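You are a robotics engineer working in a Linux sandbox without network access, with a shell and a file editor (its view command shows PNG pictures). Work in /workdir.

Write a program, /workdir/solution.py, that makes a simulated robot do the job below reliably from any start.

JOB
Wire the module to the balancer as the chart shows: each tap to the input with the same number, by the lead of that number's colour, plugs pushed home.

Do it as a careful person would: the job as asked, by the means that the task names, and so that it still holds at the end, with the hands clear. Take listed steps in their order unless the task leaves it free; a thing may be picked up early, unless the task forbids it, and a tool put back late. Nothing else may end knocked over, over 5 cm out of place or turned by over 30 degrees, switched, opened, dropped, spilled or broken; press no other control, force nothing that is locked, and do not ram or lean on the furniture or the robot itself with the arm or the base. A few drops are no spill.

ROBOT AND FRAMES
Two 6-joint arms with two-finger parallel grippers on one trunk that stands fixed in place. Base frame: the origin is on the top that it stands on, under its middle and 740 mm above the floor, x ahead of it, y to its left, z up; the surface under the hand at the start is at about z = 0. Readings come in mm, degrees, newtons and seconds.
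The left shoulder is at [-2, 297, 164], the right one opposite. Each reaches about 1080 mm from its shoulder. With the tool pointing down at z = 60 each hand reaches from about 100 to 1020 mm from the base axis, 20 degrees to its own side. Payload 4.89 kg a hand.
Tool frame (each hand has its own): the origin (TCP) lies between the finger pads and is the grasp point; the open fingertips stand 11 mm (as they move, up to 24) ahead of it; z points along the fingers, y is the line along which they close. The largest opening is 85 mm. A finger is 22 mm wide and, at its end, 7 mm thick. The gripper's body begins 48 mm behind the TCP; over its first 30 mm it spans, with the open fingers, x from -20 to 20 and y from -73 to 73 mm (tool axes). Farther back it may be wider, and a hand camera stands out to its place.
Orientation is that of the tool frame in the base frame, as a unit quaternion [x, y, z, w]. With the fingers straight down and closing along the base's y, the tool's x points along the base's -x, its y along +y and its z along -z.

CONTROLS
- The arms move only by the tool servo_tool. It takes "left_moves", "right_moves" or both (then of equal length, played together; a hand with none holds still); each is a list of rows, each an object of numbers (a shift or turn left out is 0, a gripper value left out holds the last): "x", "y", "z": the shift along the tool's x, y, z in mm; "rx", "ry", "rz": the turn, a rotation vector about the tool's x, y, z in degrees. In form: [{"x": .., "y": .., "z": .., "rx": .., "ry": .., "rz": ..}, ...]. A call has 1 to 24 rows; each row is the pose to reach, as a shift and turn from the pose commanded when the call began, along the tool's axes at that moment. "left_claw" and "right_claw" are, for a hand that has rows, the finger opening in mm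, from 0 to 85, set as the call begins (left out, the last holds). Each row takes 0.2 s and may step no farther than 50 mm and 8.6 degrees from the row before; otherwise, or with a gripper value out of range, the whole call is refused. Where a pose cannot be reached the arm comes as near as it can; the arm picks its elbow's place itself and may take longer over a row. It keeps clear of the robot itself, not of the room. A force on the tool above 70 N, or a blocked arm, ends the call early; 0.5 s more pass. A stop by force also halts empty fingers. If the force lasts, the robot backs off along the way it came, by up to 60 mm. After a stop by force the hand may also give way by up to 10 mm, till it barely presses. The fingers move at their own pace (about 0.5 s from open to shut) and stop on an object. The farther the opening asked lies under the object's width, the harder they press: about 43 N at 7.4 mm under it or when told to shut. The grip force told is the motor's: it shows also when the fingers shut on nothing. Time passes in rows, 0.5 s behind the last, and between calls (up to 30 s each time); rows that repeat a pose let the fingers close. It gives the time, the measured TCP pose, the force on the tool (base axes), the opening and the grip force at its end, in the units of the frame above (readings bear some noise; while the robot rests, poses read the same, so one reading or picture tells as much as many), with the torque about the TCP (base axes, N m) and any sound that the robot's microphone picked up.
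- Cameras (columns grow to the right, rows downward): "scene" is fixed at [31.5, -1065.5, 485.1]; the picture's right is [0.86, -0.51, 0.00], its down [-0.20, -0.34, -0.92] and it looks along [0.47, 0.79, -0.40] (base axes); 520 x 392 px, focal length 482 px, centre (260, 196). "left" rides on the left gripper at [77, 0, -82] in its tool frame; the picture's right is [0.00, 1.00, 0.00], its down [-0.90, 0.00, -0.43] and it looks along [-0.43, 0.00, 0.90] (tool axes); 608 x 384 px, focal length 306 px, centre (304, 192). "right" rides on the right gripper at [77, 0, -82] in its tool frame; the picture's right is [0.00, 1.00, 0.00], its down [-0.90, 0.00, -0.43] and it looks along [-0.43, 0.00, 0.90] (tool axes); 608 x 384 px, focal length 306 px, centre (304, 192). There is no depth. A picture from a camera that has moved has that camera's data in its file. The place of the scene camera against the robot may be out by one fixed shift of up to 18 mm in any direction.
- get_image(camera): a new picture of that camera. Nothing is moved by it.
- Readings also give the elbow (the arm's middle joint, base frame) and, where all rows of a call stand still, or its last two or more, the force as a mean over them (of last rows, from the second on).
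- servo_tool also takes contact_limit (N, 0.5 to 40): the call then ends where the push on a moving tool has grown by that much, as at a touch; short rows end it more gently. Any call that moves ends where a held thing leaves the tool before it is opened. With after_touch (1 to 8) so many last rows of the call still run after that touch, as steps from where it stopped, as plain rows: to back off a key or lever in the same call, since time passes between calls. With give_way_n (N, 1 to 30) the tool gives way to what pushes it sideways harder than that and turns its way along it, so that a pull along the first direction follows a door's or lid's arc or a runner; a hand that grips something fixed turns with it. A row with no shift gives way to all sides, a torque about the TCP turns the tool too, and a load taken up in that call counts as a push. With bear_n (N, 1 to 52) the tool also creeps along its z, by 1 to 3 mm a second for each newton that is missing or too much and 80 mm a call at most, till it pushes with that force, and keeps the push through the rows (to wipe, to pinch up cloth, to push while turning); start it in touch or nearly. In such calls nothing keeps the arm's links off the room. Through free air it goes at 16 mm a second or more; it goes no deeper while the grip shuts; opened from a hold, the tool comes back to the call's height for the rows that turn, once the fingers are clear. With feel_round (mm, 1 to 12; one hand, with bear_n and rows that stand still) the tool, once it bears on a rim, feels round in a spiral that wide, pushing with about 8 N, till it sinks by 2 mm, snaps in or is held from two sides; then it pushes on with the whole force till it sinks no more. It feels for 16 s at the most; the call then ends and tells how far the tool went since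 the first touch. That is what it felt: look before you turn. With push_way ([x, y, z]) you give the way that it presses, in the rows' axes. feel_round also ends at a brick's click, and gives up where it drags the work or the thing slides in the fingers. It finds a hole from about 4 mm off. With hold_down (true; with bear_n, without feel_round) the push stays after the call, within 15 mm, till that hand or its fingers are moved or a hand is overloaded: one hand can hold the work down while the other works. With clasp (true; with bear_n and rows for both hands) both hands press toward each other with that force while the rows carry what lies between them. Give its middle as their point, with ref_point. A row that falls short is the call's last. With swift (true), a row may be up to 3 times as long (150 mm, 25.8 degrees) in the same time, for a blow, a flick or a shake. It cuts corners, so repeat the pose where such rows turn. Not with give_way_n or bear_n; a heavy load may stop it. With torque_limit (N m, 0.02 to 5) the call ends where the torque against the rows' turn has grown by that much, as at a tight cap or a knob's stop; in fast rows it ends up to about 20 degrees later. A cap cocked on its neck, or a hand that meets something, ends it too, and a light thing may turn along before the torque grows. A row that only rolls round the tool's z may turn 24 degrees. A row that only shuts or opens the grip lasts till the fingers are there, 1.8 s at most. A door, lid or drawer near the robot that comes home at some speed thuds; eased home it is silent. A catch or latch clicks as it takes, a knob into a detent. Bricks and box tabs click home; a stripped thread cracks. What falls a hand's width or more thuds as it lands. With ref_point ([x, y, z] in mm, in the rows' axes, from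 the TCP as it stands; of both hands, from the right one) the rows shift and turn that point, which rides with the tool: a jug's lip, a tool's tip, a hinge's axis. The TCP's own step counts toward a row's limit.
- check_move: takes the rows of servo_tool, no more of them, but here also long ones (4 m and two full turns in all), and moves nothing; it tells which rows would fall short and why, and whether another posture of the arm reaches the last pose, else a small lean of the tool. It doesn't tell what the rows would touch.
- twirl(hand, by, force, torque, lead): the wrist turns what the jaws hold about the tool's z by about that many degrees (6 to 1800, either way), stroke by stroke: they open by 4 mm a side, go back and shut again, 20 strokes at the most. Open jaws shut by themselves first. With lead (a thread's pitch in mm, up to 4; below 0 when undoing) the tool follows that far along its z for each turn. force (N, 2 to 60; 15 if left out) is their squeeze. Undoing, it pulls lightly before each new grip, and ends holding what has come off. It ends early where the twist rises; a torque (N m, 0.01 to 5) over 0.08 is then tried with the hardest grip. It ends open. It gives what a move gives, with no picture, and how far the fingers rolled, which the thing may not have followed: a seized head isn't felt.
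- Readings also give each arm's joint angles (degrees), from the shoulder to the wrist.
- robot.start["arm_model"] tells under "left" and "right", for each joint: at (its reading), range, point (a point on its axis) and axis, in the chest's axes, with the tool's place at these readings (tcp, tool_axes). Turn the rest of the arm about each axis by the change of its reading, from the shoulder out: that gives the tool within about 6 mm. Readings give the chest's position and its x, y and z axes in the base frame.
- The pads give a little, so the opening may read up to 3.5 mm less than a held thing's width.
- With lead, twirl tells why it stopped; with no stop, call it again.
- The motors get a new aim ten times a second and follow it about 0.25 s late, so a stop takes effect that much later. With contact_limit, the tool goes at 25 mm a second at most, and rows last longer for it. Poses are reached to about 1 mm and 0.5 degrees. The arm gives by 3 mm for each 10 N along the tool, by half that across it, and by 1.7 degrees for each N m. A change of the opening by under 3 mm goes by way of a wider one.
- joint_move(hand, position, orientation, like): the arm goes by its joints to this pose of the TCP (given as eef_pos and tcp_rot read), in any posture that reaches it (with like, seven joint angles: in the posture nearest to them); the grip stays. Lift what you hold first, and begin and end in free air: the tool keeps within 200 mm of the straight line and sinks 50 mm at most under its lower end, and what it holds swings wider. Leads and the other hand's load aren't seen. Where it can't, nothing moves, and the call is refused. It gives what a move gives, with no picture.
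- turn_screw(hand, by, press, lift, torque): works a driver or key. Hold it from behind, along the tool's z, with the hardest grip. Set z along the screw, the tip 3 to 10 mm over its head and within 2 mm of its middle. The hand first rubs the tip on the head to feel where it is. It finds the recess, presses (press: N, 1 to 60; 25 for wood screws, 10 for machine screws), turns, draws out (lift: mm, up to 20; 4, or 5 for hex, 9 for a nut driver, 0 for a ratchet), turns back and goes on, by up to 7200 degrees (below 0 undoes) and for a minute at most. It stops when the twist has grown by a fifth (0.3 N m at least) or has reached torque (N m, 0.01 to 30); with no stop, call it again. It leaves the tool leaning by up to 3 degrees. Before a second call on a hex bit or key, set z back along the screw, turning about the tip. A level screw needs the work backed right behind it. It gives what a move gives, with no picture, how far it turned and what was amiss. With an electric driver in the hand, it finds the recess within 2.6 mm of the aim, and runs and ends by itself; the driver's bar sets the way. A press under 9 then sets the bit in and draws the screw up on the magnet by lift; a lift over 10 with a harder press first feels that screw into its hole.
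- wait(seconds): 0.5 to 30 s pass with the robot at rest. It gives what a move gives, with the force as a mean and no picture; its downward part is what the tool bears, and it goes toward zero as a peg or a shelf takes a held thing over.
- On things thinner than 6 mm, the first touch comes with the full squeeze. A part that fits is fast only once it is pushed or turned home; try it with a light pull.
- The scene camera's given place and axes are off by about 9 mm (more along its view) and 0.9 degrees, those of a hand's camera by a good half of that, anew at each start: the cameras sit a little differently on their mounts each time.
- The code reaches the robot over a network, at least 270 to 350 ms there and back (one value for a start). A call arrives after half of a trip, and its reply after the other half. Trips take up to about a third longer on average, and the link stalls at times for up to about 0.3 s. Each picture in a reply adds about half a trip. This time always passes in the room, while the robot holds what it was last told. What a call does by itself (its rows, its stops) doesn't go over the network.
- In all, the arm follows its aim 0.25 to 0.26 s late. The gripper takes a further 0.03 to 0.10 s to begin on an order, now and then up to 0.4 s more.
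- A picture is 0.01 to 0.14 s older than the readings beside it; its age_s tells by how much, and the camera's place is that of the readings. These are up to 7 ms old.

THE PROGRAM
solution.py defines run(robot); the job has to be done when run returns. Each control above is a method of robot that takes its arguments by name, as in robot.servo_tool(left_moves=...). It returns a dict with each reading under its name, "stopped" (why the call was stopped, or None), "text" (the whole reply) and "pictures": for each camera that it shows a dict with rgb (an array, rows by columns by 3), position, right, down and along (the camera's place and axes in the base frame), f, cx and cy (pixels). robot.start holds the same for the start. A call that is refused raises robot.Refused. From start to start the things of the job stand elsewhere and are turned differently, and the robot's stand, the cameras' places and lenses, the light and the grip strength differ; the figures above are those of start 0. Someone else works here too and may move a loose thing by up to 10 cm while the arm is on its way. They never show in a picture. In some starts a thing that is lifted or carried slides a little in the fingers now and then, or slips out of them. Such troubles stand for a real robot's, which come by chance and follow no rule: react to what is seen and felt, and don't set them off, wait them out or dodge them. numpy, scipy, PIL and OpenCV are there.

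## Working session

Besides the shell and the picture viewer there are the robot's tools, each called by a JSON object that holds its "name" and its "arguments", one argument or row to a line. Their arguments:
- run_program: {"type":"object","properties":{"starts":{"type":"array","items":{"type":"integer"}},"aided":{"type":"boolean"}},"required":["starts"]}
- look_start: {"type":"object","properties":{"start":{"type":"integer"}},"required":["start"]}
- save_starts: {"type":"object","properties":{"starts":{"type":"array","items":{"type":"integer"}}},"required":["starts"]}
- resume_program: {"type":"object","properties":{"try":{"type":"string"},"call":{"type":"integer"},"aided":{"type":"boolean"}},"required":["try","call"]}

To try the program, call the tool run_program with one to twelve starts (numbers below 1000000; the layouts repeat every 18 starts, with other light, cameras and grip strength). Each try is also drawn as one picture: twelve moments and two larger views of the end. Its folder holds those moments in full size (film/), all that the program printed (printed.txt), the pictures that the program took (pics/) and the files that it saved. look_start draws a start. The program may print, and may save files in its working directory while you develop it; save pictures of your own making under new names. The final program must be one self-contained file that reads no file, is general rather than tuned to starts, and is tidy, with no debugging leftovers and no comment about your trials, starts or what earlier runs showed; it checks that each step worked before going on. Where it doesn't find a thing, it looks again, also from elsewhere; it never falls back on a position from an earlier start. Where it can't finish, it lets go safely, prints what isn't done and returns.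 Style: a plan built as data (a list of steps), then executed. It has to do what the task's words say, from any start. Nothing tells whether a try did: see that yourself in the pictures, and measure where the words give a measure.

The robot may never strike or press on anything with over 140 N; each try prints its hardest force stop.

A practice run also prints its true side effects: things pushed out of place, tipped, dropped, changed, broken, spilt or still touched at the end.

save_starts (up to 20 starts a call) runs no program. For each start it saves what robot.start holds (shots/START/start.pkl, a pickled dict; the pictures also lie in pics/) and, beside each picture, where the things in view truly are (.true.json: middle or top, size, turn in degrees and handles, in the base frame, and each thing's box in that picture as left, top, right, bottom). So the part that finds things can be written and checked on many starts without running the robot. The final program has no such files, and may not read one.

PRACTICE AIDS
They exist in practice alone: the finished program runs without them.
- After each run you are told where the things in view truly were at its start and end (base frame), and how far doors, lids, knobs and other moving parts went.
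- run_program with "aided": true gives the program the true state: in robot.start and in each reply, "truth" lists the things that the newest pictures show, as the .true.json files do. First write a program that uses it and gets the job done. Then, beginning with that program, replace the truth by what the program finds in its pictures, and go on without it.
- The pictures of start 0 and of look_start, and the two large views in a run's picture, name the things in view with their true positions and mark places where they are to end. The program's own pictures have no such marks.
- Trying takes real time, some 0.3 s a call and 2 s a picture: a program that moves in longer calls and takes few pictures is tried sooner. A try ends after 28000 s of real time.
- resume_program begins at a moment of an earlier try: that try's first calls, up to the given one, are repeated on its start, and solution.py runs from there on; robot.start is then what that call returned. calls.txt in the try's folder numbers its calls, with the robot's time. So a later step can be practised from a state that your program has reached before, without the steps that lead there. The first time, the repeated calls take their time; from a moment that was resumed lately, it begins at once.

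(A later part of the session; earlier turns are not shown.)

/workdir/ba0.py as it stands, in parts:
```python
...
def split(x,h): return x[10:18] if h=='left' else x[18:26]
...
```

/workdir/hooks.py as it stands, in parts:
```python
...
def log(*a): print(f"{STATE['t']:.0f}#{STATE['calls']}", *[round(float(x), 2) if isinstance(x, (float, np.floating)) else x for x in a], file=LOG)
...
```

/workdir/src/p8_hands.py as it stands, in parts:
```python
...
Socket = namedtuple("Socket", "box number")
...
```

```bash
cd /workdir; cat runs/013_start0/log.txt | cut -c1-210 | head -190
```

```text
42#30 connect ===== black []
47#34 study [506.4 104.6  27. ]
54#40   fit black [16, 17, 18] [504.1 103.9  39.6] q 0.76 lead 0.16 pin z -1.0 boot z 0.04 true-est [-0.8 -0.6  0.4]
54#40 take top left merit 4.18 open 23 slant 2.72 anchor None
68#47 insert Socket(box='module', number=0)
83#51   held black top [19, 20] q 0.69 tip moved [ 0.4 -1.1 -1.9] deg 1.66 true-est [-1.2 -0.2 -1.7]
95#57    . l [456.1 -48.4 132. ] F [-0.2, -3.6, 1.3] w 12.7 heard: snap stopped in row 7 (left hand): LIMIT
95#57   pushed True [ 0.3 -0.2  2.2]
97#59 connect ===== black ['module']
107#65 study [217.2 112.7   7. ]
119#72   fit black [23, 24, 25] [221.6 111.4   6.1] q 0.76 lead 0.05 pin z 0.04 boot z -0.03 true-est [-1.6 -1.5  0.5]
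119#72 take pin left merit 3.11 open 17 slant 0.0 anchor [455.4 -48.8 116. ]
137#80 hand_over
137#80   TROUBLE in hand_over : there is no place to hand the plug over
137#80 put_down [343.9 157.3   3. ]
137#80   TROUBLE in put_down : the left hand finds no clear way
137#80   TROUBLE in connect : there is no place to hand the plug over
137#80 give_up
144#83 connect ===== black ['module']
151#88 study [217.6 113.    7. ]
162#95   fit black [28, 29, 30] [221.1 112.6   6.6] q 0.76 lead 0.03 pin z 0.04 boot z -0.01 true-est [-2.2 -1.   0.1]
166#97   fit black [28, 29, 30, 31] [221.  112.4   6.4] q 0.78 lead 0.03 pin z 0.05 boot z 0.1 true-est [-2.2 -0.8  0.2]
169#99   fit black [28, 29, 30, 31, 32] [221.  112.2   6.4] q 0.8 lead 0.03 pin z 0.05 boot z 0.11 true-est [-2.2 -0.7  0.2]
169#99 take pin left merit 3.1 open 17 slant 0.0 anchor [455.4 -48.8 116. ]
188#108 hand_over
188#108   TROUBLE in hand_over : there is no place to hand the plug over
188#108 put_down [343.9 157.3   3. ]
188#108   TROUBLE in put_down : the left hand finds no clear way
188#108   TROUBLE in connect : there is no place to hand the plug over
188#108 give_up
195#111 connect ===== black ['module']
202#116 study [218.  113.5   7. ]
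214#123   fit black [35, 36, 37] [222.9 112.6   5.8] q 0.77 lead 0.06 pin z 0.04 boot z 0.07 true-est [-2.2 -1.3  0.8]
214#123 take lead left merit -5.41 open 13 slant 0.0 anchor [455.4 -48.8 116. ]
233#133 put_down [343.9 157.3   3. ]
254#141 study [333.5 144.    7. ]
262#147   fit black [40, 41, 42] [335.6 141.9   6.6] q 0.84 lead 0.08 pin z 0.03 boot z 1.0 true-est [-1.  -1.6  1.1]
262#147 take pin right merit 2.02 open 17 slant 0.0 anchor [455.4 -48.8 116. ]
278#154 hand_over
291#158   held black pin [43, 44] q 0.58 tip moved [-1.6  0.7 -0.2] deg 14.12 true-est [-2.9 -1.3  5.2]
304#166 insert Socket(box='balancer', number=0)
324#173   held black top [45, 46] q 0.45 tip moved [ 0.1  1.3 -1. ] deg 9.35 true-est [ 1.6 -0.5 -1.5]
332#177    . l [267.1 -89.9  97.7] F [-0.3, 0.7, 1.0] w 12.8 stopped in row 6 (left hand): LIMIT
334#178    . l [266.5 -89.8  91.6] F [-1.1, -4.0, -1.3] w 12.8 stopped in row 7 (left hand): LIMIT
334#178   pushed True [-0.2 -0.1  6.6]
349#186    . r [277.6 -91.9 111.1] F [-0.7, -0.8, 1.7] w 0.0 heard: snap stopped in row 9 (right hand): LIMIT
350#187 press Socket(box='balancer', number=0) True
350#187 connect ===== brown []
356#192 study [287.4 281.3   7. ]
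365#198   fit brown [49, 50, 51] [293.3 279.1   6.7] q 0.76 lead 0.04 pin z 0.03 boot z 0.1 true-est [-1.7 -1.   0.1]
365#198 take pin right merit 1.59 open 17 slant 0.0 anchor None
381#205 hand_over
397#209   held brown pin [52, 53] q 0.7 tip moved [-0.6  0.5  0.5] deg 3.43 true-est [-0.6 -0.5  0. ]
408#216 insert Socket(box='module', number=1)
422#220   held brown top [54, 55] q 0.81 tip moved [-1.9 -1.1  0.3] deg 3.13 true-est [-1.  -0.5 -1.2]
436#228    . l [452.5 -79.6 132.9] F [3.8, -1.5, -1.2] w 13.1 heard: snap stopped in row 7 (left hand): LIMIT
436#228   pushed True [-0.3 -0.7  1.4]
439#230 connect ===== brown ['module']
445#235 study [528.1  89.9   7. ]
453#241   fit brown [58, 59, 60] [530.7  84.5   8.1] q 0.84 lead 0.07 pin z -0.06 boot z 0.15 true-est [-1.4 -0.7  0.4]
453#241 take lead left merit -7.26 open 13 slant 0.0 anchor [453.5 -79.5 116. ]
464#246 put_down [395.9  33.3   3. ]
486#254 study [426.7 -12.3   7. ]
495#260   fit brown [63, 64, 65] [431.7  -8.8  10.6] q 0.73 lead 0.07 pin z -0.26 boot z -0.13 true-est [-1.5 -1.2 -0.3]
495#260   TROUBLE in connect : its plug cannot be reached
495#260 connect ===== brown ['module']
504#265 study [428.4 -12.3  11. ]
512#271   fit brown [68, 69, 70] [431.8  -8.8  10. ] q 0.72 lead 0.08 pin z -0.26 boot z 0.01 true-est [-1.6 -1.1  0.4]
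512#271   TROUBLE in connect : its plug cannot be reached
512#271 connect ===== brown ['module']
523#277 study [433.7  -6.7   7. ]
533#284   fit brown [73, 74, 75] [431.4  -8.6  10.7] q 0.72 lead 0.11 pin z -0.28 boot z -0.04 true-est [-1.3 -1.2 -0.1]
533#284 take lead right merit -7.17 open 13 slant 0.0 anchor [453.5 -79.5 116. ]
550#291 put_down [359.9 -10.7   3. ]
577#300 study [379.8   4.7  11. ]
586#306   fit brown [78, 79, 80] [383.5   6.5   9.3] q 0.75 lead 0.04 pin z 0.16 boot z 0.18 true-est [-0.7 -1.7  0.3]
586#306 take lead left merit -6.63 open 13 slant 0.0 anchor [453.5 -79.5 116. ]
603#314   TROUBLE in take : the fingers shut to 0.0 mm
603#314   TROUBLE in connect : the fingers shut to 0.0 mm
603#314 connect ===== red []
607#318 study [258.   14.9  27. ]
616#324   fit red [83, 84, 85] [261.2  18.4  39.8] q 0.82 lead 0.17 pin z -1.0 boot z 0.03 true-est [-1.5 -1.8  0.2]
616#324 take top left merit 4.55 open 23 slant 2.95 anchor None
634#333 insert Socket(box='module', number=2)
653#338   held red top [86, 87] q 0.82 tip moved [ 1.  -1.3 -1. ] deg 1.89 true-est [-1.  -0.  -0.5]
664#344    . l [ 450.3 -110.7  132.2] F [-0.6, 0.9, 0.7] w 13.2 heard: snap stopped in row 7 (left hand): LIMIT
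664#344   pushed True [-0.3 -0.7  0.8]
668#346 connect ===== red ['module']
674#351 study [538.3  27.7   7. ]
682#357   fit red [90, 91, 92] [538.4  30.9  18.5] q 0.85 lead 0.05 pin z -0.51 boot z 0.86 true-est [-0.8 -1.1  0.1]
682#357 take lead left merit -6.23 open 13 slant 0.0 anchor [ 451.5 -110.5  116. ]
695#364 put_down [559.9 117.3   3. ]
718#372 study [537.4  97.3  15. ]
725#378   fit red [95, 96, 97] [538.5  94.   16. ] q 0.92 lead 0.1 pin z -0.44 boot z 0.68 true-est [-0.9 -1.2 -0.1]
725#378 take lead left merit -6.17 open 13 slant 0.0 anchor [ 451.5 -110.5  116. ]
739#385 put_down [567.9 -26.7   3. ]
759#393 study [577.5 -28.1   7. ]
771#400   fit red [100, 101, 102] [576.3 -21.6  11.1] q 0.89 lead 0.1 pin z -0.13 boot z 0.35 true-est [-0.1 -1.6  0. ]
771#400 take lead right merit -7.58 open 13 slant 0.0 anchor [ 451.5 -110.5  116. ]
785#406 put_down [559.9 117.3   3. ]
813#415 study [554.7  92.4   7. ]
821#421   fit red [105, 106, 107] [552.6  95.6   8.3] q 0.94 lead 0.1 pin z 0.04 boot z 0.37 true-est [-0.1 -1.4  0.4]
821#421 take pin left merit 2.15 open 17 slant 0.0 anchor [ 451.5 -110.5  116. ]
836#427 hand_over
846#431   held red pin [108, 109] q 0.73 tip moved [-1.4 -0.8 -0.7] deg 8.46 true-est [-1.2  0.1 -1.2]
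860#441 insert Socket(box='balancer', number=2)
880#445   held red top [110, 111] q 0.37 tip moved [ 0.   0.3 -1. ] deg 2.82 true-est [-1.2 -1.2 -1. ]
891#452    . r [ 274.2 -152.6  103.5] F [0.3, 0.2, 0.7] w 12.9 stopped in row 4 (right hand): LIMIT
897#454    . r [ 273.8 -153.1   87.2] F [-0.4, 0.0, -0.7] w 12.9 the right tool went since the first touch: [-0.7, -1.1, -16.5] heard: snap stopped in row 2 (right hand): it sank and bears again, or is held fro
899#455    . r [ 273.8 -153.1   87.2] F [0.4, -0.7, 0.8] w 12.9 stopped in row 4 (right hand): LIMIT
899#455   pushed True [ 0.1 -0.1  1.5]
902#457 connect ===== orange []
906#461 study [255.8  57.9  27. ]
914#467   fit orange [114, 115, 116] [261.2  60.5  39.6] q 0.65 lead 0.15 pin z -1.0 boot z 0.07 true-est [-1.8 -0.5  0.4]
914#467 take top left merit 4.63 open 23 slant 3.96 anchor None
928#473 insert Socket(box='module', number=3)
954#479   held orange top [117, 118] q 0.73 tip moved [ 3.  -1.1 -1. ] deg 3.25 true-est [-1.1 -0.3 -1.2]
966#485    . l [ 449.3 -141.7  129.7] F [0.1, 0.5, 1.6] w 13.1 heard: snap stopped in row 8 (left hand): LIMIT
966#485   pushed True [-0.1 -0.5  1. ]
968#487 connect ===== orange ['module']
975#492 study [512.   36.6   7. ]
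983#498   fit orange [121, 122, 123] [510.4  31.4   7.9] q 0.8 lead 0.07 pin z 0.07 boot z 0.29 true-est [-0.6 -0.4 -0.5]
983#498 take lead left merit -6.21 open 13 slant 0.0 anchor [ 450.  -141.7  116. ]
996#504 put_down [359.9  81.3   3. ]
1022#512 study [345.4  42.4   7. ]
1029#518   fit orange [126, 127, 128] [348.3  38.3   7.2] q 0.82 lead 0.07 pin z 0.05 boot z 0.24 true-est [-1.5 -0.1  0.3]
1029#518 take pin left merit 2.57 open 17 slant 0.0 anchor [ 450.  -141.7  116. ]
1040#523 hand_over
1048#527   held orange pin [129, 130] q 0.71 tip moved [-0.6 -0.2 -0.5] deg 6.14 true-est [-0.5 -0.7 -0.7]
1061#535 insert Socket(box='balancer', number=3)
1076#540   held orange top [131, 132] q 0.63 tip moved [-0.2  0.3  0.4] deg 0.66 true-est [-0.2 -0.6 -0.3]
1085#544    . r [ 276.6 -183.9   87.8] F [-0.8, -0.4, 1.2] w 12.6 heard: snap stopped in row 7 (right hand): LIMIT
1085#544   pushed True [-0.3 -0.3  0.9]
1088#546 connect ===== white []
1095#551 study [ 253.6 -500.4   27. ]
1103#557   fit white [135, 136, 137] [ 261.5 -499.3   39.5] q 0.4 lead 0.07 pin z -1.0 boot z 0.04
1103#557 study [ 535.3 -502.     7. ]
1111#563   fit white [138, 139, 140] [ 540.4 -502.     6.6] q 0.8 lead 0.07 pin z 0.02 boot z 0.13
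1111#563 take lead right merit -6.8 open 13 slant 0.0 anchor [ 253.6 -500.4   27. ]
1125#570 put_down [ 399.9 -422.7    3. ]
1145#578 study [ 252.9 -500.7   27. ]
1153#584   fit white [143, 144, 145] [ 261.  -499.    39.8] q 0.36 lead 0.05 pin z -1.0 boot z 0.04
1153#584 study [ 413.1 -448.8    7. ]
1162#590   fit white [146, 147, 148] [ 419.  -446.     7.2] q 0.77 lead 0.08 pin z -0.02 boot z 0.01
1162#590 take pin right merit 3.12 open 17 slant 0.0 anchor [ 252.9 -500.7   27. ]
1176#598 hand_over
1188#603   held white pin [149, 150] q 0.75 tip moved [-0.7  0.3  0.9] deg 5.63
1194#606   held white pin [149, 150, 151] q 0.72 tip moved [-0.6  0.   0.5] deg 1.35
1209#616 insert Socket(box='balancer', number=7)
1224#622   held white top [152, 153] q 0.37 tip moved [-0.8 -0.5 -0.3] deg 0.83
1234#626    . l [ 275.7 -308.2   89.3] F [0.2, -0.5, 0.9] w 12.8 heard: snap stopped in row 7 (left hand): LIMIT
1234#626   pushed True [ 0.1 -0.8  1.8]
1236#628 connect ===== white ['balancer']
1245#634 study [ 253.2 -500.4   27. ]
1253#640   fit white [156, 157, 158] [ 260.8 -499.    39.6] q 0.35 lead 0.05 pin z -1.0 boot z 0.04
1253#640 study [ 285.1 -494.7   19. ]
1261#646   fit white [159, 160, 161] [ 261.1 -499.8   39.5] q 0.35 lead 0.07 pin z -1.0 boot z 0.07
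1261#646 study [ 318.8 -319.6    7. ]
1279#658 study [ 259.3 -502.9   51. ]
1286#664   fit white [168, 169, 170] [ 260.7 -500.2   40.2] q 0.39 lead 0.08 pin z -1.0 boot z 0.02
1286#664 study [ 285.1 -504.5   19. ]
1294#670   fit white [171, 172, 173] [ 260.8 -499.3   40.2] q 0.26 lead 0.04 pin z -1.0 boot z 0.05
1294#670 study [ 373.  -387.3   27. ]
1315#686   TROUBLE in connect : no loose plug of it was found
1315#686 connect ===== white ['balancer']
1320#690 study [ 253.1 -500.8   27. ]
1328#696   fit white [184, 185, 186] [ 260.9 -499.2   39.7] q 0.35 lead 0.06 pin z -1.0 boot z 0.03
1328#696 study [ 285.  -495.2   19. ]
1336#702   fit white [187, 188, 189] [ 261.1 -499.7   39.3] q 0.35 lead 0.06 pin z -1.0 boot z 0.07
1336#702 study [ 318.2 -319.2    7. ]
1353#714 study [ 259.6 -502.9   51. ]
1362#720   fit white [196, 197, 198] [ 261.3 -500.    39.4] q 0.31 lead 0.06 pin z -1.0 boot z 0.07
1362#720 study [ 285.1 -502.7   23. ]
1376#727   fit white [199, 200, 201] [ 260.8 -499.9   39.7] q 0.32 lead 0.06 pin z -1.0 boot z 0.07
1388#737   TROUBLE in connect : no loose plug of it was found
1388#737 connect ===== white ['balancer']
1393#741 study [ 254.2 -500.9   31. ]
1401#747   fit white [209, 210, 211] [ 260.9 -499.1   39.9] q 0.34 lead 0.05 pin z -1.0 boot z 0.04
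1401#747 study [ 285.2 -495.3   27. ]
1409#753   fit white [212, 213, 214] [ 260.7 -499.3   39.8] q 0.31 lead 0.07 pin z -1.0 boot z 0.02
1409#753 study [ 317.9 -319.3    7. ]
1428#765 study [ 259.6 -502.9   51. ]
1435#771   fit white [221, 222, 223] [ 260.6 -500.    40.2] q 0.38 lead 0.06 pin z -1.0 boot z 0.02
1435#771 study [ 285.2 -509.4   11. ]
1443#777   fit white [224, 225, 226] [ 262.  -500.2   41.4] q 0.27 lead 0.07 pin z -1.0 boot z 0.06
1456#787 study [267.8 -42.3  11. ]
1466#793   TROUBLE in connect : no loose plug of it was found
1466#793 connect ===== blue []
1471#797 study [ 600.  -624.4    7. ]
1479#803   fit blue [237, 238, 239] [ 596.3 -623.9    6.3] q 0.84 lead 0.09 pin z 0.01 boot z 0.01 true-est [-0.2 -1.4  0.6]
```

View /workdir/runs/013_start0/film.png

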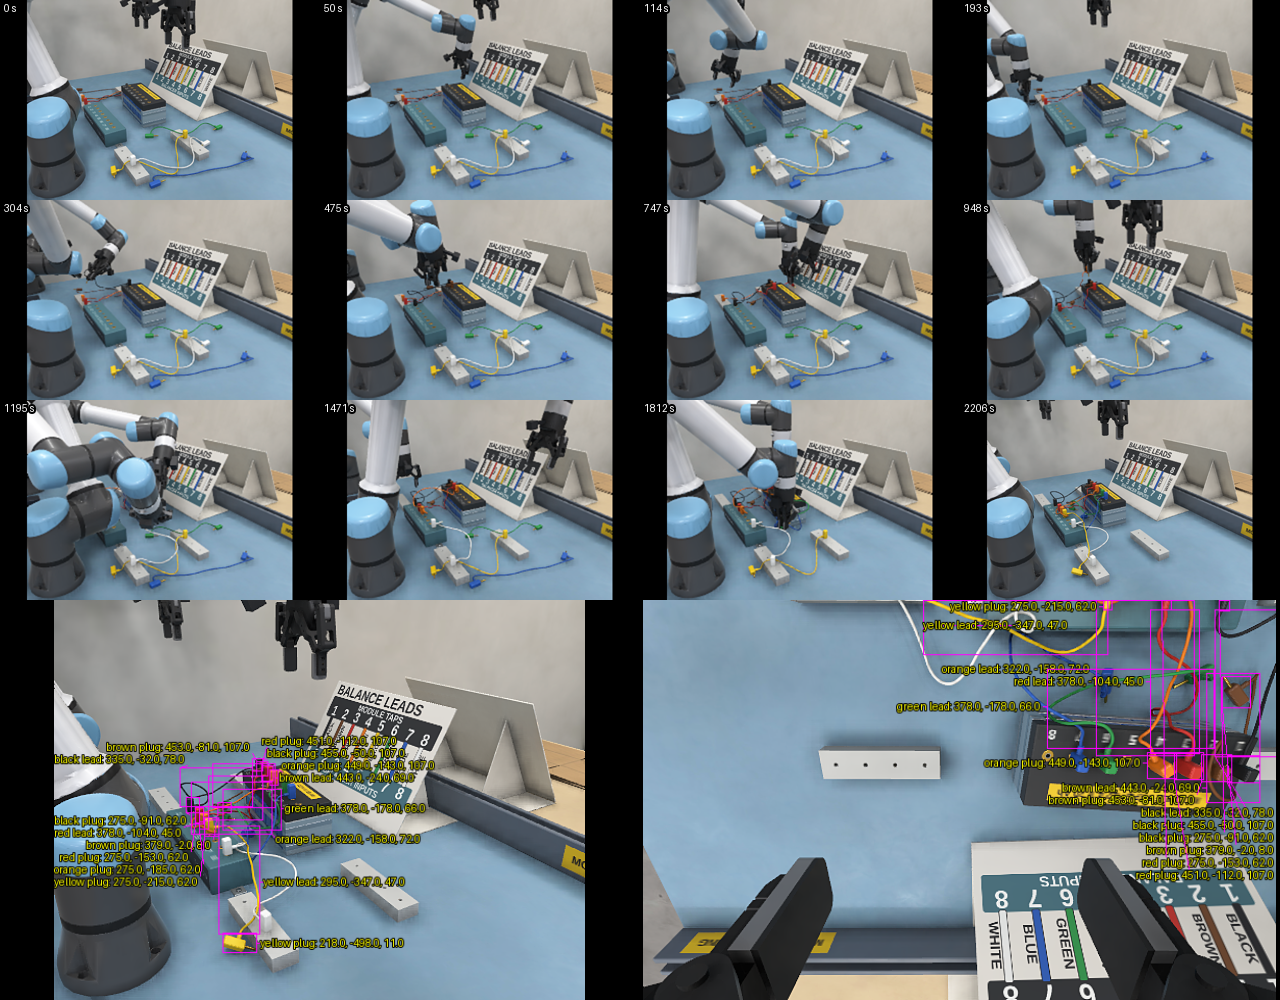

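```bash
cd /workdir; cat > lg.py <<'E'
import sys,re,glob
f=glob.glob(f'/workdir/runs/*{sys.argv[1]}/log.txt')[0]; a,b=(int(sys.argv[2]),int(sys.argv[3])) if len(sys.argv)>3 else (0,1e9)
for l in open(f):
    m=re.match(r'(\d+)#',l)
    if not m or not a<=int(m[1])<=b or 'TROUBLE in connect' in l and '-c' not in sys.argv and last==l.split(' : ')[-1]: continue
    last=l.split(' : ')[-1]
    l=re.sub(r'\s+',' ',l).replace('[ ','[').replace(' ]',']').replace('Socket(box=','').replace('number=','').replace('stopped in row','row').replace(' (left hand)','').replace(' (right hand)','').replace('TROUBLE in','!!').replace('tip moved','tip').replace('true-est','te').replace('anchor None','').replace("'",'')
    l=re.sub(r'(?<![\d.])(-?\d{2,})\.\d*',r'\1',l)
    print(l[:200])
E
python3 lg.py 013_start0 1466 3000
```

```text
Traceback (most recent call last):
  File "/workdir/lg.py", line 5, in <module>
    if not m or not a<=int(m[1])<=b or 'TROUBLE in connect' in l and '-c' not in sys.argv and last==l.split(' : ')[-1]: continue
                                                                                              ^^^^
NameError: name 'last' is not defined. Did you mean: 'list'?
```

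```bash
cd /workdir; python3 lg.py 013_start4 0 1100
```

```text
41#30 connect ===== black [] 
46#34 study [264 501 27] 
54#40 fit black [16, 17, 18] [261 501 38] q 0.82 lead 0.16 pin z -1.0 boot z 0.05 te [-1.4 -0.7 1.1] 
54#40 take top left merit 3.01 open 23 slant 13  
67#46 insert module, 0) 
87#51 held black top [19, 20] q 0.73 tip [3.4 -0.7 -0.3] deg 2.64 te [0.2 -0. -0.] 
93#54 . l [461 339 150] F [-0.6, 0.0, 2.3] w 12 row 5: LIMIT 
99#56 . l [460 339 133] F [0.6, -0.2, 0.4] w 12 the left tool went since the first touch: [-2.4, 0.2, -17] heard: snap row 2: it sank and bears again, or is held from two sides 
99#56 pushed True [-0.1 0.4 0.1] 
102#58 connect ===== black [module] 
108#63 study [561 513 7.] 
117#69 fit black [23, 24, 25] [560 517 6.] q 0.8 lead 0.06 pin z 0.03 boot z 0.08 te [-0.9 -0.9 0.7] 
117#69 take pin left merit 2.49 open 17 slant 0.0 anchor [468 337 116] 
131#76 hand_over 
142#80 held black pin [26, 27] q 0.56 tip [-0.8 -0.1 -0.5] deg 10 te [0.3 0.1 0.3] 
153#87 insert balancer, 0) 
168#89 !! insert : the lead is caught 
168#89 put_down [367 307 3.] 
170#90 !! put_down : the right hand finds no clear way 
170#90 !! connect : the lead is caught 
170#90 give_up 
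174#93 connect ===== black [module] 
180#98 study [274 435 27] 
189#104 fit black [30, 31, 32] [282 437 38] q 0.78 lead 0.03 pin z -0.37 boot z -0.9 te [-1.1 -0.3 0.] 
189#104 take lead left merit -7.91 open 13 slant 0.0 anchor [468 337 116] 
206#113 put_down [383 483 3.] 
229#121 study [408 502 7.] 
237#127 fit black [35, 36, 37] [409 504 8.8] q 0.84 lead 0.06 pin z 0.05 boot z 0.87 te [-1. -0.5 0.8] 
237#127 take pin left merit 1.55 open 17 slant 12 anchor [468 337 116] 
251#134 hand_over 
262#138 held black pin [38, 39] q 0.47 tip [-0.6 -0.2 3.] deg 5.93 te [-0.4 0.3 2.2] 
275#146 insert balancer, 0) 
287#148 !! insert : the lead is caught 
287#148 put_down [367 307 3.] 
289#149 !! put_down : the right hand finds no clear way 
289#149 !! connect : the lead is caught 
289#149 give_up 
293#152 connect ===== black [module] 
299#157 study [239 364 7.] 
309#163 fit black [42, 43, 44] [240 362 7.1] q 0.83 lead 0.08 pin z 0.03 boot z 1.0 te [-0.4 0.9 0.6] 
309#163 take lead right merit -7.61 open 13 slant 0.0 anchor [468 337 116] 
322#169 !! take : the fingers met something on the way in 
322#169 connect ===== brown [] 
329#174 study [279 616 7.] 
337#180 fit brown [47, 48, 49] [274 618 6.1] q 0.77 lead 0.05 pin z 0.02 boot z 0.03 te [-0.4 -0.7 0.7] 
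337#180 take pin left merit 3.39 open 17 slant 0.0  
355#190 hand_over 
367#195 held brown pin [50, 51] q 0.74 tip [0.3 -0. 0.1] deg 4.56 te [-0.5 0.4 -0.8] 
381#205 insert module, 1) 
396#209 held brown top [52, 53] q 0.41 tip [-2. 0.5 2.2] deg 2.64 te [-0.4 -0.4 0.5] 
404#213 . r [460 306 149] F [-0.4, 0.7, 1.2] w 12 row 6: LIMIT 
409#215 . r [460 306 138] F [0.5, 0.4, 1.3] w 12 the right tool went since the first touch: [-0.5, 0.5, -10] row 2: it sank and bears again, or is held from two sides 
411#216 . r [460 307 136] F [0.8, 0.3, 0.2] w 12 row 5: LIMIT 
411#216 pushed True [-1.4 0.7 3.1] 
427#224 . l [463 307 155] F [-0.5, -0.6, 1.5] w 0.0 heard: snap row 10: LIMIT 
429#225 press module, 1) True 
429#225 connect ===== brown [module] 
435#230 study [464 580 7.] 
443#236 fit brown [56, 57, 58] [460 584 7.3] q 0.77 lead 0.08 pin z 0.03 boot z 0.11 te [-0.6 -0.4 0.4] 
443#236 take body left merit -6.75 open 25 slant 6.47 anchor [462 306 116] 
459#244 put_down [387 531 3.] 
478#252 study [394 518 7.] 
486#258 fit brown [61, 62, 63] [392 523 6.3] q 0.75 lead 0.07 pin z 0.03 boot z -0.08 te [0.1 -0.1 0.4] 
486#258 take pin left merit 3.15 open 17 slant 0.0 anchor [462 306 116] 
500#266 hand_over 
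513#270 held brown pin [64, 65] q 0.68 tip [0.5 -0.2 1.3] deg 4.1 te [-0.5 0.8 0.8] 
519#274 !! hand_over : the other hand did not get hold of the plug 
519#274 put_down [343 515 3.] 
531#278 !! connect : the other hand did not get hold of the plug 
531#278 connect ===== brown [module] 
538#283 study [348 518 7.] 
546#289 fit brown [68, 69, 70] [346 512 6.6] q 0.83 lead 0.07 pin z 0.04 boot z 0.06 te [-0.4 1. 1.] 
546#289 take pin left merit 1.26 open 17 slant 11 anchor [462 306 116] 
558#295 hand_over 
568#299 held brown pin [71, 72] q 0.58 tip [0.2 -0.1 0.7] deg 5.05 te [0.1 1. -0.4] 
580#307 insert balancer, 1) 
583#308 !! insert : the lead is caught 
583#308 put_down [175 359 3.] 
585#309 !! put_down : the right hand finds no clear way 
585#309 !! connect : the lead is caught 
585#309 give_up 
594#311 . r [353 446 42] F [-0.3, -1.3, 0.6] w 13 row 6: LIMIT 
596#313 connect ===== brown [module] 
604#318 study [368 496 7.] 
613#324 fit brown [75, 76, 77] [363 495 7.8] q 0.8 lead 0.02 pin z 0.04 boot z 0.27 te [-0.3 0.1 -0.2] 
616#326 fit brown [75, 76, 77, 78] [363 495 8.1] q 0.81 lead 0.03 pin z 0.02 boot z 0.29 te [-0.2 0.2 -0.3] 
616#326 take pin left merit 3.3 open 17 slant 0.0 anchor [462 306 116] 
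630#333 hand_over 
640#337 held brown pin [79, 80] q 0.57 tip [0.3 -0.3 1.1] deg 6.98 te [-0.6 1.1 0.3] 
652#345 insert balancer, 1) 
656#346 !! insert : the lead is caught 
656#346 put_down [175 359 3.] 
659#347 !! put_down : the right hand finds no clear way 
659#347 !! connect : the lead is caught 
659#347 give_up 
667#349 . r [357 451 40] F [0.5, 1.0, 0.5] w 12 row 5: LIMIT 
670#351 connect ===== red [] 
677#355 study [169 287 7.] 
720#375 fit red [83, 84, 85] [167 290 6.7] q 0.82 lead 0.05 pin z 0.01 boot z 0.05 te [-0. 0.1 0.2] 
720#375 take pin right merit 1.71 open 17 slant 0.0  
736#383 hand_over 
749#387 held red pin [86, 87] q 0.87 tip [0.6 0.2 -0.7] deg 4.61 te [-0.4 -0.1 -1.4] 
763#397 insert balancer, 2) 
774#402 held red top [88, 89] q 0.41 tip [-0.5 0.1 -0.] deg 0.87 te [-0.4 0.6 -1.8] 
782#405 . l [275 246 89] F [0.5, 0.1, 2.0] w 12 heard: snap row 7: LIMIT 
782#405 pushed True [0.2 0.1 1.8] 
785#407 connect ===== red [balancer] 
794#412 study [382 418 7.] 
803#418 fit red [92, 93, 94] [378 423 6.5] q 0.78 lead 0.05 pin z -0.0 boot z 0.07 te [0.3 0.1 0.5] 
803#418 take pin left merit 1.32 open 17 slant 0.0 anchor [275 246 71] 
813#421 . l [410 407 24] F [-0.3, 0.6, 1.9] w 16 row 5: LIMIT 
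816#423 hand_over 
831#427 held red pin [95, 96] q 0.8 tip [0.1 -0.6 0.2] deg 8.73 te [0.3 0.4 0.] 
845#437 insert module, 2) 
859#442 held red top [97, 98] q 0.53 tip [1.1 0.5 1.] deg 1.77 te [-0.8 0.3 0.2] 
870#448 . r [454 276 132] F [-1.7, 0.2, 19] w 13 heard: snap 
870#448 pushed True [0. 0.1 0.1] 
873#450 connect ===== orange [] 
882#456 study [370 298 11] 
893#462 fit orange [101, 102, 103] [360 294 11] q 0.77 lead 0.04 pin z -0.11 boot z 0.92 te [0.3 -0.3 -0.5] 
893#462 take lead left merit -7.11 open 13 slant 0.0  
910#471 put_down [343 507 3.] 
939#479 study [542 475 7.] 
947#485 fit orange [106, 107, 108] [543 479 6.9] q 0.82 lead 0.06 pin z 0.04 boot z 0.12 te [-1. 0. -0.3] 
947#485 take pin left merit 2.56 open 17 slant 0.0  
963#492 hand_over 
974#496 held orange pin [109, 110] q 0.66 tip [-1. -0.3 0.7] deg 4.45 te [0.2 -0.2 -0.] 
986#504 insert module, 3) 
1000#509 held orange top [111, 112] q 0.59 tip [0.9 0.2 1.3] deg 3.13 te [0.8 -0.9 0.4] 
1012#516 . r [451 245 132] F [-4.3, -4.4, 20] w 13 heard: snap 
1012#516 pushed True [-0.2 0.4 0.1] 
1016#518 connect ===== orange [module] 
1020#522 study [300 412 7.] 
1028#528 fit orange [115, 116, 117] [298 415 15] q 0.66 lead 0.19 pin z 1.0 boot z -0.01 te [-0.9 0.5 0.3] 
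1028#528 take lead left merit -4.59 open 13 slant 0.0 anchor [449 246 116] 
1041#533 put_down [351 459 3.] 
1060#541 study [339 442 7.] 
1070#547 fit orange [120, 121, 122] [338 437 6.1] q 0.76 lead 0.04 pin z 0.03 boot z 0.02 te [-1. 1.3 0.7] 
1070#547 take pin left merit 3.42 open 17 slant 0.0 anchor [449 246 116] 
1083#553 . l [337 467 24] F [0.0, 0.9, 0.5] w 17 row 5: LIMIT 
1086#555 hand_over 
1096#559 held orange pin [123, 124] q 0.7 tip [-0.9 -0.3 0.5] deg 7.5 te [0.2 0.6 0.2] 
```

```bash
cd /workdir; sed -i 's/^for l in open(f):/last=""\nfor l in open(f):/' lg.py; ls runs/013_start4 | grep -v '^view' ; sed -n 86,92p runs/013_start4/calls.txt | cut -c1-400; ls runs/013_start4/pics | tail -3; du -sh runs/013_start4; python3 lg.py 013_start4 1096 3000 | awk '!s[substr($0,index($0," "))]++' | head -40
```

```text
bench.pkl
calls.txt
film
film.png
fits.pkl
log.txt
pics
printed.txt
solution.py
86 151.2 s servo_tool
87 152.7 s servo_tool
88 154.8 s servo_tool
89 168.4 s servo_tool
90 169.9 s servo_tool
91 171.3 s servo_tool
92 172.5 s servo_tool
654_right.png
656_left.json
656_left.png
80M	runs/013_start4
1096#559 held orange pin [123, 124] q 0.7 tip [-0.9 -0.3 0.5] deg 7.5 te [0.2 0.6 0.2] 
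1102#563 !! hand_over : the other hand did not get hold of the plug 
1102#563 put_down [391 479 3.] 
1115#567 !! connect : the other hand did not get hold of the plug 
1115#567 connect ===== orange [module] 
1123#572 study [401 464 7.] 
1131#578 fit orange [127, 128, 129] [400 469 7.3] q 0.77 lead 0.09 pin z -0.01 boot z 1.0 te [-0.2 0.1 0.7] 
1131#578 take pin left merit 3.12 open 17 slant 0.32 anchor [449 246 116] 
1144#585 hand_over 
1154#589 held orange pin [130, 131] q 0.56 tip [-0. 0.1 -3.7] deg 6.35 te [-0. -0. -0.5] 
1164#596 insert balancer, 3) 
1184#600 held orange top [132, 133] q 0.51 tip [1.5 -0.4 -0.1] deg 2.37 te [-0.9 -0.5 -1.5] 
1200#609 . r [274 215 87] F [-0.5, -0.2, 1.4] w 12 the right tool went since the first touch: [0.5, 0.6, -15] heard: snap row 2: it sank and bears again, or is held from two sides 
1202#610 . r [274 215 87] F [0.4, -0.4, 1.5] w 12 row 4: LIMIT 
1202#610 pushed True [0.4 0.9 1.3] 
1204#612 connect ===== white [] 
1216#623 !! connect : no loose plug of it was found 
1240#645 connect ===== blue [] 
1275#678 connect ===== green [] 
1310#711 connect ===== yellow [] 
1353#750 cpu 89 
```

```bash
cd /workdir; python3 lg.py 013_start0 1466 3000 | grep -v study
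```

```text
1466#793 !! connect : no loose plug of it was found 
1466#793 connect ===== blue [] 
1479#803 fit blue [237, 238, 239] [596 -623 6.3] q 0.84 lead 0.09 pin z 0.01 boot z 0.01 te [-0.2 -1.4 0.6] 
1479#803 take pin right merit 2.29 open 17 slant 0.0  
1494#811 hand_over 
1511#816 held blue pin [240, 241] q 0.79 tip [0. 0.1 0.7] deg 5.35 te [-0.6 -1.6 0.5] 
1523#823 insert balancer, 6) 
1538#825 !! insert : the lead is caught 
1538#825 put_down [163 -362 3.] 
1540#826 !! put_down : the left hand finds no clear way 
1540#826 !! connect : the lead is caught 
1540#826 give_up 
1545#827 . l [278 -276 105] F [-0.1, 0.2, 0.7] w 13 row 19: LIMIT 
1547#829 connect ===== blue [] 
1562#840 fit blue [244, 245, 246] [308 -555 8.3] q 0.87 lead 0.1 pin z 0.11 boot z 0.29 te [-0.3 -1. -0.2] 
1562#840 take pin right merit -11 open 11 slant 11  
1583#848 hand_over 
1594#851 !! hand_over : the left hand did not get there (None) 
1594#851 put_down [311 -614 3.] 
1595#852 !! put_down : the lead is caught 
1595#852 !! connect : the left hand did not get there (None) 
1595#852 give_up 
1599#855 connect ===== blue [] 
1614#866 fit blue [250, 251, 252] [381 -569 8.4] q 0.86 lead 0.08 pin z 0.11 boot z -0.02 te [-0.9 -0.4 -0.3] 
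1614#866 take pin right merit -1.82 open 11 slant 13  
1632#875 hand_over 
1645#879 held blue pin [253, 254] q 0.76 tip [-1.1 0.3 -0.2] deg 12 te [-0.5 -0.2 0.] 
1657#887 insert module, 6) 
1671#891 held blue top [255, 256] q 0.75 tip [0.9 -1.2 -0.] deg 1.52 
1681#896 . l [443 -234 132] F [-7.4, 2.9, 21] w 12 heard: snap 
1681#896 pushed True [0. -0.2 1.] 
1685#898 connect ===== blue [module] 
1702#910 fit blue [259, 260, 261] [382 -263 7.7] q 0.91 lead 0.08 pin z 0.02 boot z 1.0 te [-0.6 -0.2 0.2] 
1702#910 !! connect : its plug cannot be reached 
1702#910 connect ===== green [] 
1717#920 fit green [264, 265, 266] [660 -439 6.4] q 0.8 lead 0.08 pin z 0.02 boot z -0.03 te [-1.6 -1.2 0.4] 
1717#920 take pin right merit 2.16 open 17 slant 0.0  
1731#927 hand_over 
1747#932 held green pin [267, 268] q 0.79 tip [-0.4 0.3 2.2] deg 4.3 te [-0.5 -1.7 0.5] 
1757#938 insert module, 5) 
1773#942 held green top [269, 270] q 0.76 tip [1.5 -1.2 0.4] deg 2.51 te [-0.3 -0.5 -1.9] 
1783#946 . l [444 -203 134] F [-1.1, 0.9, 22] w 12 heard: snap 
1783#946 pushed True [-0.4 -0.2 1.7] 
1786#948 connect ===== green [module] 
1799#958 fit green [273, 274, 275] [385 -331 6.4] q 0.8 lead 0.07 pin z 0.04 boot z 0.08 te [0.7 0. 0.2] 
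1799#958 take body right merit -6.34 open 25 slant 4.56 anchor [446 -203 116] 
1809#962 . r [378 -338 25] F [-0.4, 0.3, 0.8] w 24 row 5: LIMIT 
1812#964 put_down [399 -430 3.] 
1845#978 fit green [278, 279, 280] [412 -423 6.2] q 0.74 lead 0.08 pin z 0.04 boot z 0.1 te [-0.2 -0.1 0.4] 
1845#978 take pin right merit -1.77 open 17 slant 12 anchor [446 -203 116] 
1855#982 . r [437 -410 28] F [-0.8, 1.2, -0.6] w 16 row 5: LIMIT 
1859#985 !! take : the fingers shut to 0.1 mm 
1859#985 connect ===== green [module] 
1871#995 fit green [283, 284, 285] [414 -422 6.2] q 0.82 lead 0.09 pin z 0.04 boot z 0.08 te [0.1 -0.4 0.4] 
1871#995 take pin right merit -0.53 open 11 slant 0.0 anchor [446 -203 116] 
1880#998 . r [435 -403 24] F [-0.2, -0.3, 0.8] w 10 row 5: LIMIT 
1884#1000 hand_over 
1896#1004 !! hand_over : the left hand did not get there (None) 
1896#1004 put_down [399 -438 3.] 
1906#1008 !! connect : the left hand did not get there (None) 
1906#1008 connect ===== green [module] 
1922#1019 fit green [289, 290, 291] [368 -415 9.2] q 0.74 lead 0.07 pin z 0.06 boot z 0.59 te [0.2 -1. 0.3] 
1922#1019 take pin right merit -5.11 open 11 slant 39 anchor [446 -203 116] 
1936#1025 hand_over 
1945#1029 held green pin [292, 293] q 0.78 tip [0.7 1. 1.3] deg 3.16 te [-0.6 -1.3 0.1] 
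1956#1036 insert balancer, 5) 
1962#1037 !! insert : the lead is caught 
1962#1037 put_down [359 -22 3.] 
1988#1041 !! connect : the lead is caught 
1988#1041 connect ===== yellow [] 
1999#1051 fit yellow [296, 297, 298] [480 -458 40] q 0.52 lead 0.17 pin z -1.0 boot z 0.04 te [-0.1 -0.4 -0.4] 
1999#1051 take top right merit 4.61 open 23 slant 3.68  
2014#1058 insert balancer, 4) 
2039#1063 held yellow top [299, 300] q 0.71 tip [-0.2 0.3 -0.8] deg 1.2 te [0.3 -1.1 -1.2] 
2048#1067 . r [273 -215 91] F [-2.3, -0.9, 5.0] w 13 row 6: LIMIT 
2048#1067 pushed True [-0.4 -0. 5.1] 
2058#1072 . r [277 -213 112] F [0.6, 0.2, 3.0] w 0.0 heard: snap row 10: LIMIT 
2059#1073 press balancer, 4) True 
2059#1073 connect ===== yellow [balancer] 
2074#1084 fit yellow [303, 304, 305] [211 -493 13] q 0.81 lead 0.09 pin z -0.38 boot z 0.27 te [-0.9 -0.9 0.7] 
2074#1084 !! connect : its plug cannot be reached 
2074#1084 connect ===== yellow [balancer] 
2089#1094 fit yellow [308, 309, 310] [211 -493 13] q 0.79 lead 0.08 pin z -0.38 boot z 0.26 te [-1. -0.8 0.7] 
2089#1094 !! connect : its plug cannot be reached 
2089#1094 connect ===== yellow [balancer] 
2103#1104 fit yellow [313, 314, 315] [211 -493 13] q 0.79 lead 0.09 pin z -0.38 boot z 0.25 te [-1. -0.9 0.5] 
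2103#1104 !! connect : its plug cannot be reached 
2116#1109 . r [457 -52 155] F [0.0, 0.2, 2.3] w 0.2 row 10: LIMIT 
2117#1110 press module, 0) True 
2124#1114 . r [453 -80 156] F [-0.1, -0.8, 1.4] w 0.2 row 10: LIMIT 
2126#1115 press module, 1) True 
2133#1119 . r [452 -111 155] F [-0.3, -0.3, 1.4] w 0.2 row 10: LIMIT 
2134#1120 press module, 2) True 
2140#1123 . r [450 -142 155] F [1.0, -0.3, 1.1] w 0.2 row 10: LIMIT 
2142#1124 press module, 3) True 
2149#1128 . r [446 -204 155] F [-0.2, -0.6, 1.8] w 0.2 row 9: LIMIT 
2150#1129 press module, 5) True 
2157#1132 . r [444 -234 155] F [-1.6, 0.2, 0.4] w 0.2 row 10: LIMIT 
2158#1133 press module, 6) True 
2168#1137 . r [277 -90 111] F [0.1, 0.2, 2.3] w 0.2 row 10: LIMIT 
2169#1138 press balancer, 0) True 
2176#1142 . r [276 -153 111] F [0.2, -0.6, 1.3] w 0.2 row 9: LIMIT 
2177#1143 press balancer, 2) True 
2184#1147 . r [276 -182 110] F [-0.5, 0.0, 2.1] w 0.2 row 10: LIMIT 
2185#1148 press balancer, 3) True 
2192#1152 . r [277 -216 111] F [-0.3, 0.3, 1.6] w 0.2 row 10: LIMIT 
2194#1153 press balancer, 4) True 
2201#1157 . r [275 -307 110] F [-0.1, -1.1, 0.9] w 0.2 row 10: LIMIT 
2202#1158 press balancer, 7) True 
2206#1160 cpu 165 
```

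```bash
cd /workdir; python3 lg.py 013_start7 0 1750 | grep -v -e study -e 'connect =' -e ' pushed' | sed 's/anchor.*//; s/the right tool went since the first touch//; s/the left tool went since the first touch//; s/it sank and.*//' | cut -c1-130
```

```text
50#39 fit black [16, 17, 18] [478 301 39] q 0.77 lead 0.15 pin z -1.0 boot z 0.06 te [1.9 -0.4 0.4] 
50#39 take top right merit 2.96 open 23 slant 3.67  
68#47 insert balancer, 0) 
91#52 held black top [19, 20] q 0.49 tip [3.2 0.3 -2.] deg 3.97 te [0.6 0.3 -0.8] 
100#56 . r [274 108 86] F [0.5, 0.7, 0.0] w 13 heard: snap row 7: LIMIT 
135#75 fit black [23, 24, 25] [212 295 6.] q 0.76 lead 0.06 pin z 0.04 boot z -0.02 te [-0. 0.9 0.7] 
135#75 take pin right merit 1.59 open 17 slant 0.0 
154#85 hand_over 
166#89 held black pin [26, 27] q 0.56 tip [0.4 -0.5 -0.3] deg 2.63 te [1.4 0.2 -1.5] 
177#96 insert module, 0) 
191#100 held black top [28, 29] q 0.84 tip [0.8 0.9 -0.5] deg 3.34 te [0.9 -0.7 -0.6] 
200#105 . l [465 107 150] F [0.3, 0.7, 1.2] w 12 row 5: LIMIT 
205#107 . l [467 107 134] F [-0.6, 0.2, 2.9] w 12 : [2.3, 0.1, -15] heard: snap row 2: 
207#108 . l [467 107 134] F [-0.4, 0.7, 4.8] w 12 row 5: LIMIT 
224#121 fit brown [32, 33, 34] [478 343 40] q 0.65 lead 0.19 pin z -1.0 boot z 0.05 te [2. -0.3 -0.1] 
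224#121 take top right merit 2.86 open 23 slant 3.09  
240#128 insert balancer, 1) 
290#133 held brown top [35, 36] q 0.2 tip [3.1 0.1 -1.5] deg 2.52 te [0.9 0.6 -1.3] 
303#141 . r [274 77 86] F [-0.1, -0.2, 1.8] w 12 heard: snap row 7: LIMIT 
348#173 fit brown [48, 49, 50] [522 -47 117] q 0.61 lead 0.17 pin z 0.93 boot z -0.37 te [1. -0. 0.6] 
348#173 take lead right merit -9.42 open 13 slant 0.0 
362#180 !! take : the fingers shut to 0.0 mm 
374#190 fit brown [53, 54, 55] [338 69 47] q -0.0 lead 0.08 pin z -0.85 boot z -0.51 
412#216 fit brown [65, 66, 67] [522 -47 117] q 0.68 lead 0.14 pin z 0.91 boot z -0.41 te [1.4 -0.1 -0.] 
412#216 take lead right merit -6.99 open 13 slant 0.0 
425#221 put_down [393 259 3.] 
470#237 fit brown [70, 71, 72] [421 257 6.7] q 0.72 lead 0.07 pin z 0.02 boot z 0.21 te [1. 1.2 0.2] 
470#237 take pin left merit 1.47 open 11 slant 0.0 
483#244 hand_over 
493#249 held brown pin [73, 74] q 0.61 tip [0.2 0.5 1.] deg 13 te [0.2 0.3 -0.2] 
507#259 insert module, 1) 
520#263 held brown top [75, 76] q 0.85 tip [-1.4 -0.9 -0.] deg 2.09 te [-0.2 0.9 -0.4] 
532#270 . r [466 78 131] F [0.7, -0.4, 0.8] w 12 heard: snap row 7: LIMIT 
557#286 fit red [79, 80, 81] [376 69 10] q 0.85 lead 0.12 pin z -0.23 boot z -0.01 te [1.3 -0.1 -0.4] 
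557#286 take body left merit -8.31 open 25 slant 0.53  
571#292 put_down [385 219 3.] 
621#310 fit red [84, 85, 86] [216 183 8.7] q 0.86 lead 0.08 pin z 0.05 boot z 0.56 te [-0. 0. 0.8] 
621#310 take pin left merit 1.14 open 17 slant 12  
642#320 hand_over 
655#324 held red pin [87, 88] q 0.7 tip [1.2 0.4 0.8] deg 9.71 te [-0.3 0.2 0.3] 
668#332 insert balancer, 2) 
671#334 held red top [89] q -0.1 tip [-1.3 0.1 -0.1] deg 1.48 te [-0.6 0.6 -0.6] 
671#334 !! insert : the plug is not seen in the hand 
671#334 put_down [341 259 3.] 
693#338 !! connect : the plug is not seen in the hand 
712#350 fit red [92, 93, 94] [331 265 5.9] q 0.87 lead 0.09 pin z 0.02 boot z 0.08 te [0.5 -0.5 0.9] 
712#350 take pin left merit 2.99 open 17 slant 1.14  
725#355 . l [309 247 24] F [0.1, -0.1, 0.8] w 17 row 5: LIMIT 
728#357 hand_over 
740#362 held red pin [95, 96] q 0.81 tip [2.4 -0.3 1.9] deg 8.81 te [1.2 0.4 0.1] 
753#370 insert balancer, 2) 
765#374 held red top [97, 98] q 0.47 tip [1. -0.2 0.2] deg 0.88 te [-0.1 1. -1.1] 
774#378 . r [275 46 87] F [2.1, -2.1, 1.5] w 13 heard: snap row 8: LIMIT 
790#390 fit red [101, 102, 103] [406 231 9.3] q 0.87 lead 0.05 pin z 0.04 boot z 0.94 te [1.3 -0. -0.6] 
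790#390 take pin left merit 2.92 open 17 slant 0.0 
804#397 hand_over 
812#401 held red pin [104, 105] q 0.69 tip [0.1 -0.1 2.6] deg 0.95 te [2.5 0.3 0.1] 
827#408 !! hand_over : the other hand did not get hold of the plug 
827#408 put_down [365 263 3.] 
841#412 !! connect : the other hand did not get hold of the plug 
855#423 fit red [108, 109, 110] [331 246 8.4] q 0.81 lead 0.03 pin z 0.04 boot z 0.91 te [0.9 0.6 1.3] 
858#425 fit red [108, 109, 110, 111] [331 246 8.6] q 0.81 lead 0.07 pin z 0.05 boot z 0.94 te [1.1 0.4 0.9] 
858#425 take pin left merit 3.2 open 17 slant 0.0 
872#431 hand_over 
880#435 held red pin [112, 113] q 0.64 tip [-0.2 0.6 0.8] deg 5.78 te [0.3 1.1 -0.9] 
897#443 insert module, 2) 
909#444 !! insert : the plug slipped in the right hand 
909#444 give_up 
945#461 fit orange [116, 117, 118] [174 221 6.7] q 0.72 lead 0.06 pin z 0.02 boot z 0.16 te [0.7 0.7 0.1] 
945#461 take pin right merit 1.96 open 17 slant 0.0  
957#467 !! take : the fingers met something on the way in 
973#479 fit orange [121, 122, 123] [398 176 8.8] q 0.76 lead 0.07 pin z 0.01 boot z 0.3 te [1.7 0.1 0.1] 
973#479 take pin left merit 2.09 open 17 slant 12  
987#485 hand_over 
1004#489 held orange pin [124, 125] q 0.73 tip [-0.3 -0.4 2.5] deg 6.77 te [2. 0.7 0.4] 
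1019#500 insert balancer, 3) 
1026#504 held orange top [126, 127] q 0.37 tip [-0.6 0.1 -0.7] deg 1.59 te [1.1 1.2 -1.3] 
1036#511 . r [274 15 104] F [0.2, -0.7, 0.5] w 13 row 5: LIMIT 
1041#513 . r [275 15 89] F [-0.4, -0.5, 1.1] w 13 : [0.8, -0.3, -13] row 2: 
1043#514 . r [275 15 90] F [-1.4, -1.0, 4.1] w 13 row 5: LIMIT 
1056#520 . l [273 13 113] F [0.1, -2.0, 4.3] w 0.1 heard: snap row 9: LIMIT 
1058#521 press balancer, 3) False 
1058#521 !! insert : the plug did not stay in its socket 
1072#531 fit orange [130, 131, 132] [275 14 72] q 0.57 lead 0.02 pin z 1.0 boot z 0.04 te [0.2 0.9 -16] 
1075#533 fit orange [130, 131, 132, 133] [274 15 74] q 0.61 lead 0.01 pin z -1.0 boot z 0.07 te [-0.2 0.6 -0.8] 
1078#535 fit orange [130, 131, 132, 133, 134] [274 15 74] q 0.61 lead 0.0 pin z -1.0 boot z 0.06 te [-0.1 0.8 -0.8] 
1078#535 take top left merit 3.65 open 19 slant 3.68  
1094#543 . l [271 16 122] F [-1.0, 0.0, -0.3] w 13 heard: pop 
1094#543 insert balancer, 3) 
1101#547 held orange top [135, 136] q 0.13 tip [2. -0.5 1.7] deg 2.73 te [0.8 -1. 1.1] 
1101#547 !! insert : the plug is not seen in the hand 
1101#547 put_down [345 187 3.] 
1123#551 !! connect : the plug is not seen in the hand 
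1135#561 fit white [139, 140, 141] [259 -300 39] q 0.34 lead 0.06 pin z -1.0 boot z 0.01 
1144#567 fit white [142, 143, 144] [524 -314 6.1] q 0.8 lead 0.08 pin z 0.03 boot z -0.03 
1144#567 take body right merit -6.46 open 25 slant 1.53 
1157#573 put_down [397 -224 3.] 
1187#587 fit white [147, 148, 149] [259 -301 39] q 0.35 lead 0.07 pin z -1.0 boot z 0.07 
1195#593 fit white [150, 151, 152] [405 -216 6.1] q 0.72 lead 0.07 pin z 0.02 boot z -0.12 
1195#593 take pin right merit 0.23 open 17 slant 12 
1203#596 . r [421 -241 26] F [0.8, 0.0, 0.3] w 16 row 6: LIMIT 
1207#598 hand_over 
1219#603 held white pin [153, 154] q 0.74 tip [0.3 -0.6 0.3] deg 6.74 
1232#612 insert balancer, 7) 
1245#617 held white top [155, 156] q 0.05 tip [2.5 -0.7 -0.4] deg 1.54 
1245#617 !! insert : the plug is not seen in the hand 
1245#617 put_down [389 -188 3.] 
1270#622 !! connect : the plug is not seen in the hand 
1320#630 fit white [158, 159, 160] [259 -303 40] q 0.26 lead 0.04 pin z -0.99 boot z 0.11 
1377#642 fit white [164, 165, 166] [357 -263 7.2] q 0.77 lead 0.05 pin z -0.02 boot z 0.03 
1377#642 take pin right merit 1.15 open 17 slant 0.0 
1393#648 hand_over 
1406#653 held white pin [167, 168] q 0.48 tip [1.1 -0.3 0.9] deg 5.41 
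1418#661 insert balancer, 7) 
1427#665 held white top [169, 170] q 0.39 tip [5. -0.9 0.6] deg 1.62 
1437#671 . l [277 -109 99] F [0.5, 0.6, 0.4] w 13 row 6: LIMIT 
1440#672 . l [277 -108 90] F [-0.5, 0.5, -3.5] w 13 row 8: LIMIT 
1452#678 . r [274 -107 110] F [0.2, -0.7, 1.6] w 0.0 heard: snap row 10: LIMIT 
1453#679 press balancer, 7) True 
1466#689 fit white [173, 174, 175] [259 -303 40] q 0.35 lead 0.03 pin z -1.0 boot z 0.08 
1474#695 fit white [176, 177, 178] [266 -285 41] q 0.2 lead 0.01 pin z 0.38 boot z 0.88 
1482#701 fit white [179, 180, 181] [258 -302 39] q 0.24 lead 0.03 pin z -0.99 boot z 0.1 
1498#713 fit white [185, 186, 187] [259 -302 40] q 0.36 lead 0.04 pin z -1.0 boot z 0.09 
1599#759 fit white [203, 204, 205] [259 -303 40] q 0.28 lead 0.01 pin z -0.99 boot z 0.11 
1609#764 !! connect : no loose plug of it was found 
1621#774 fit white [210, 211, 212] [258 -302 40] q 0.39 lead 0.06 pin z -0.99 boot z 0.09 
1630#780 fit white [213, 214, 215] [258 -302 39] q 0.31 lead 0.03 pin z -1.0 boot z 0.07 
1638#786 fit white [216, 217, 218] [258 -302 40] q 0.32 lead 0.04 pin z -0.99 boot z 0.1 
1655#798 fit white [222, 223, 224] [259 -302 40] q 0.36 lead 0.04 pin z -1.0 boot z 0.09 
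1678#811 fit white [228, 229, 230] [-106 -213 33] q 0.31 lead 0.03 pin z -0.67 boot z -0.44 
1728#842 fit white [237, 238, 239] [258 -302 40] q 0.38 lead 0.04 pin z -0.99 boot z 0.1 
1732#844 !! connect : no loose plug of it was found 
1746#855 fit blue [242, 243, 244] [590 -414 6.] q 0.87 lead 0.08 pin z -0.0 boot z -0.03 
1746#855 take pin right merit 2.48 open 17 slant 0.0  
```

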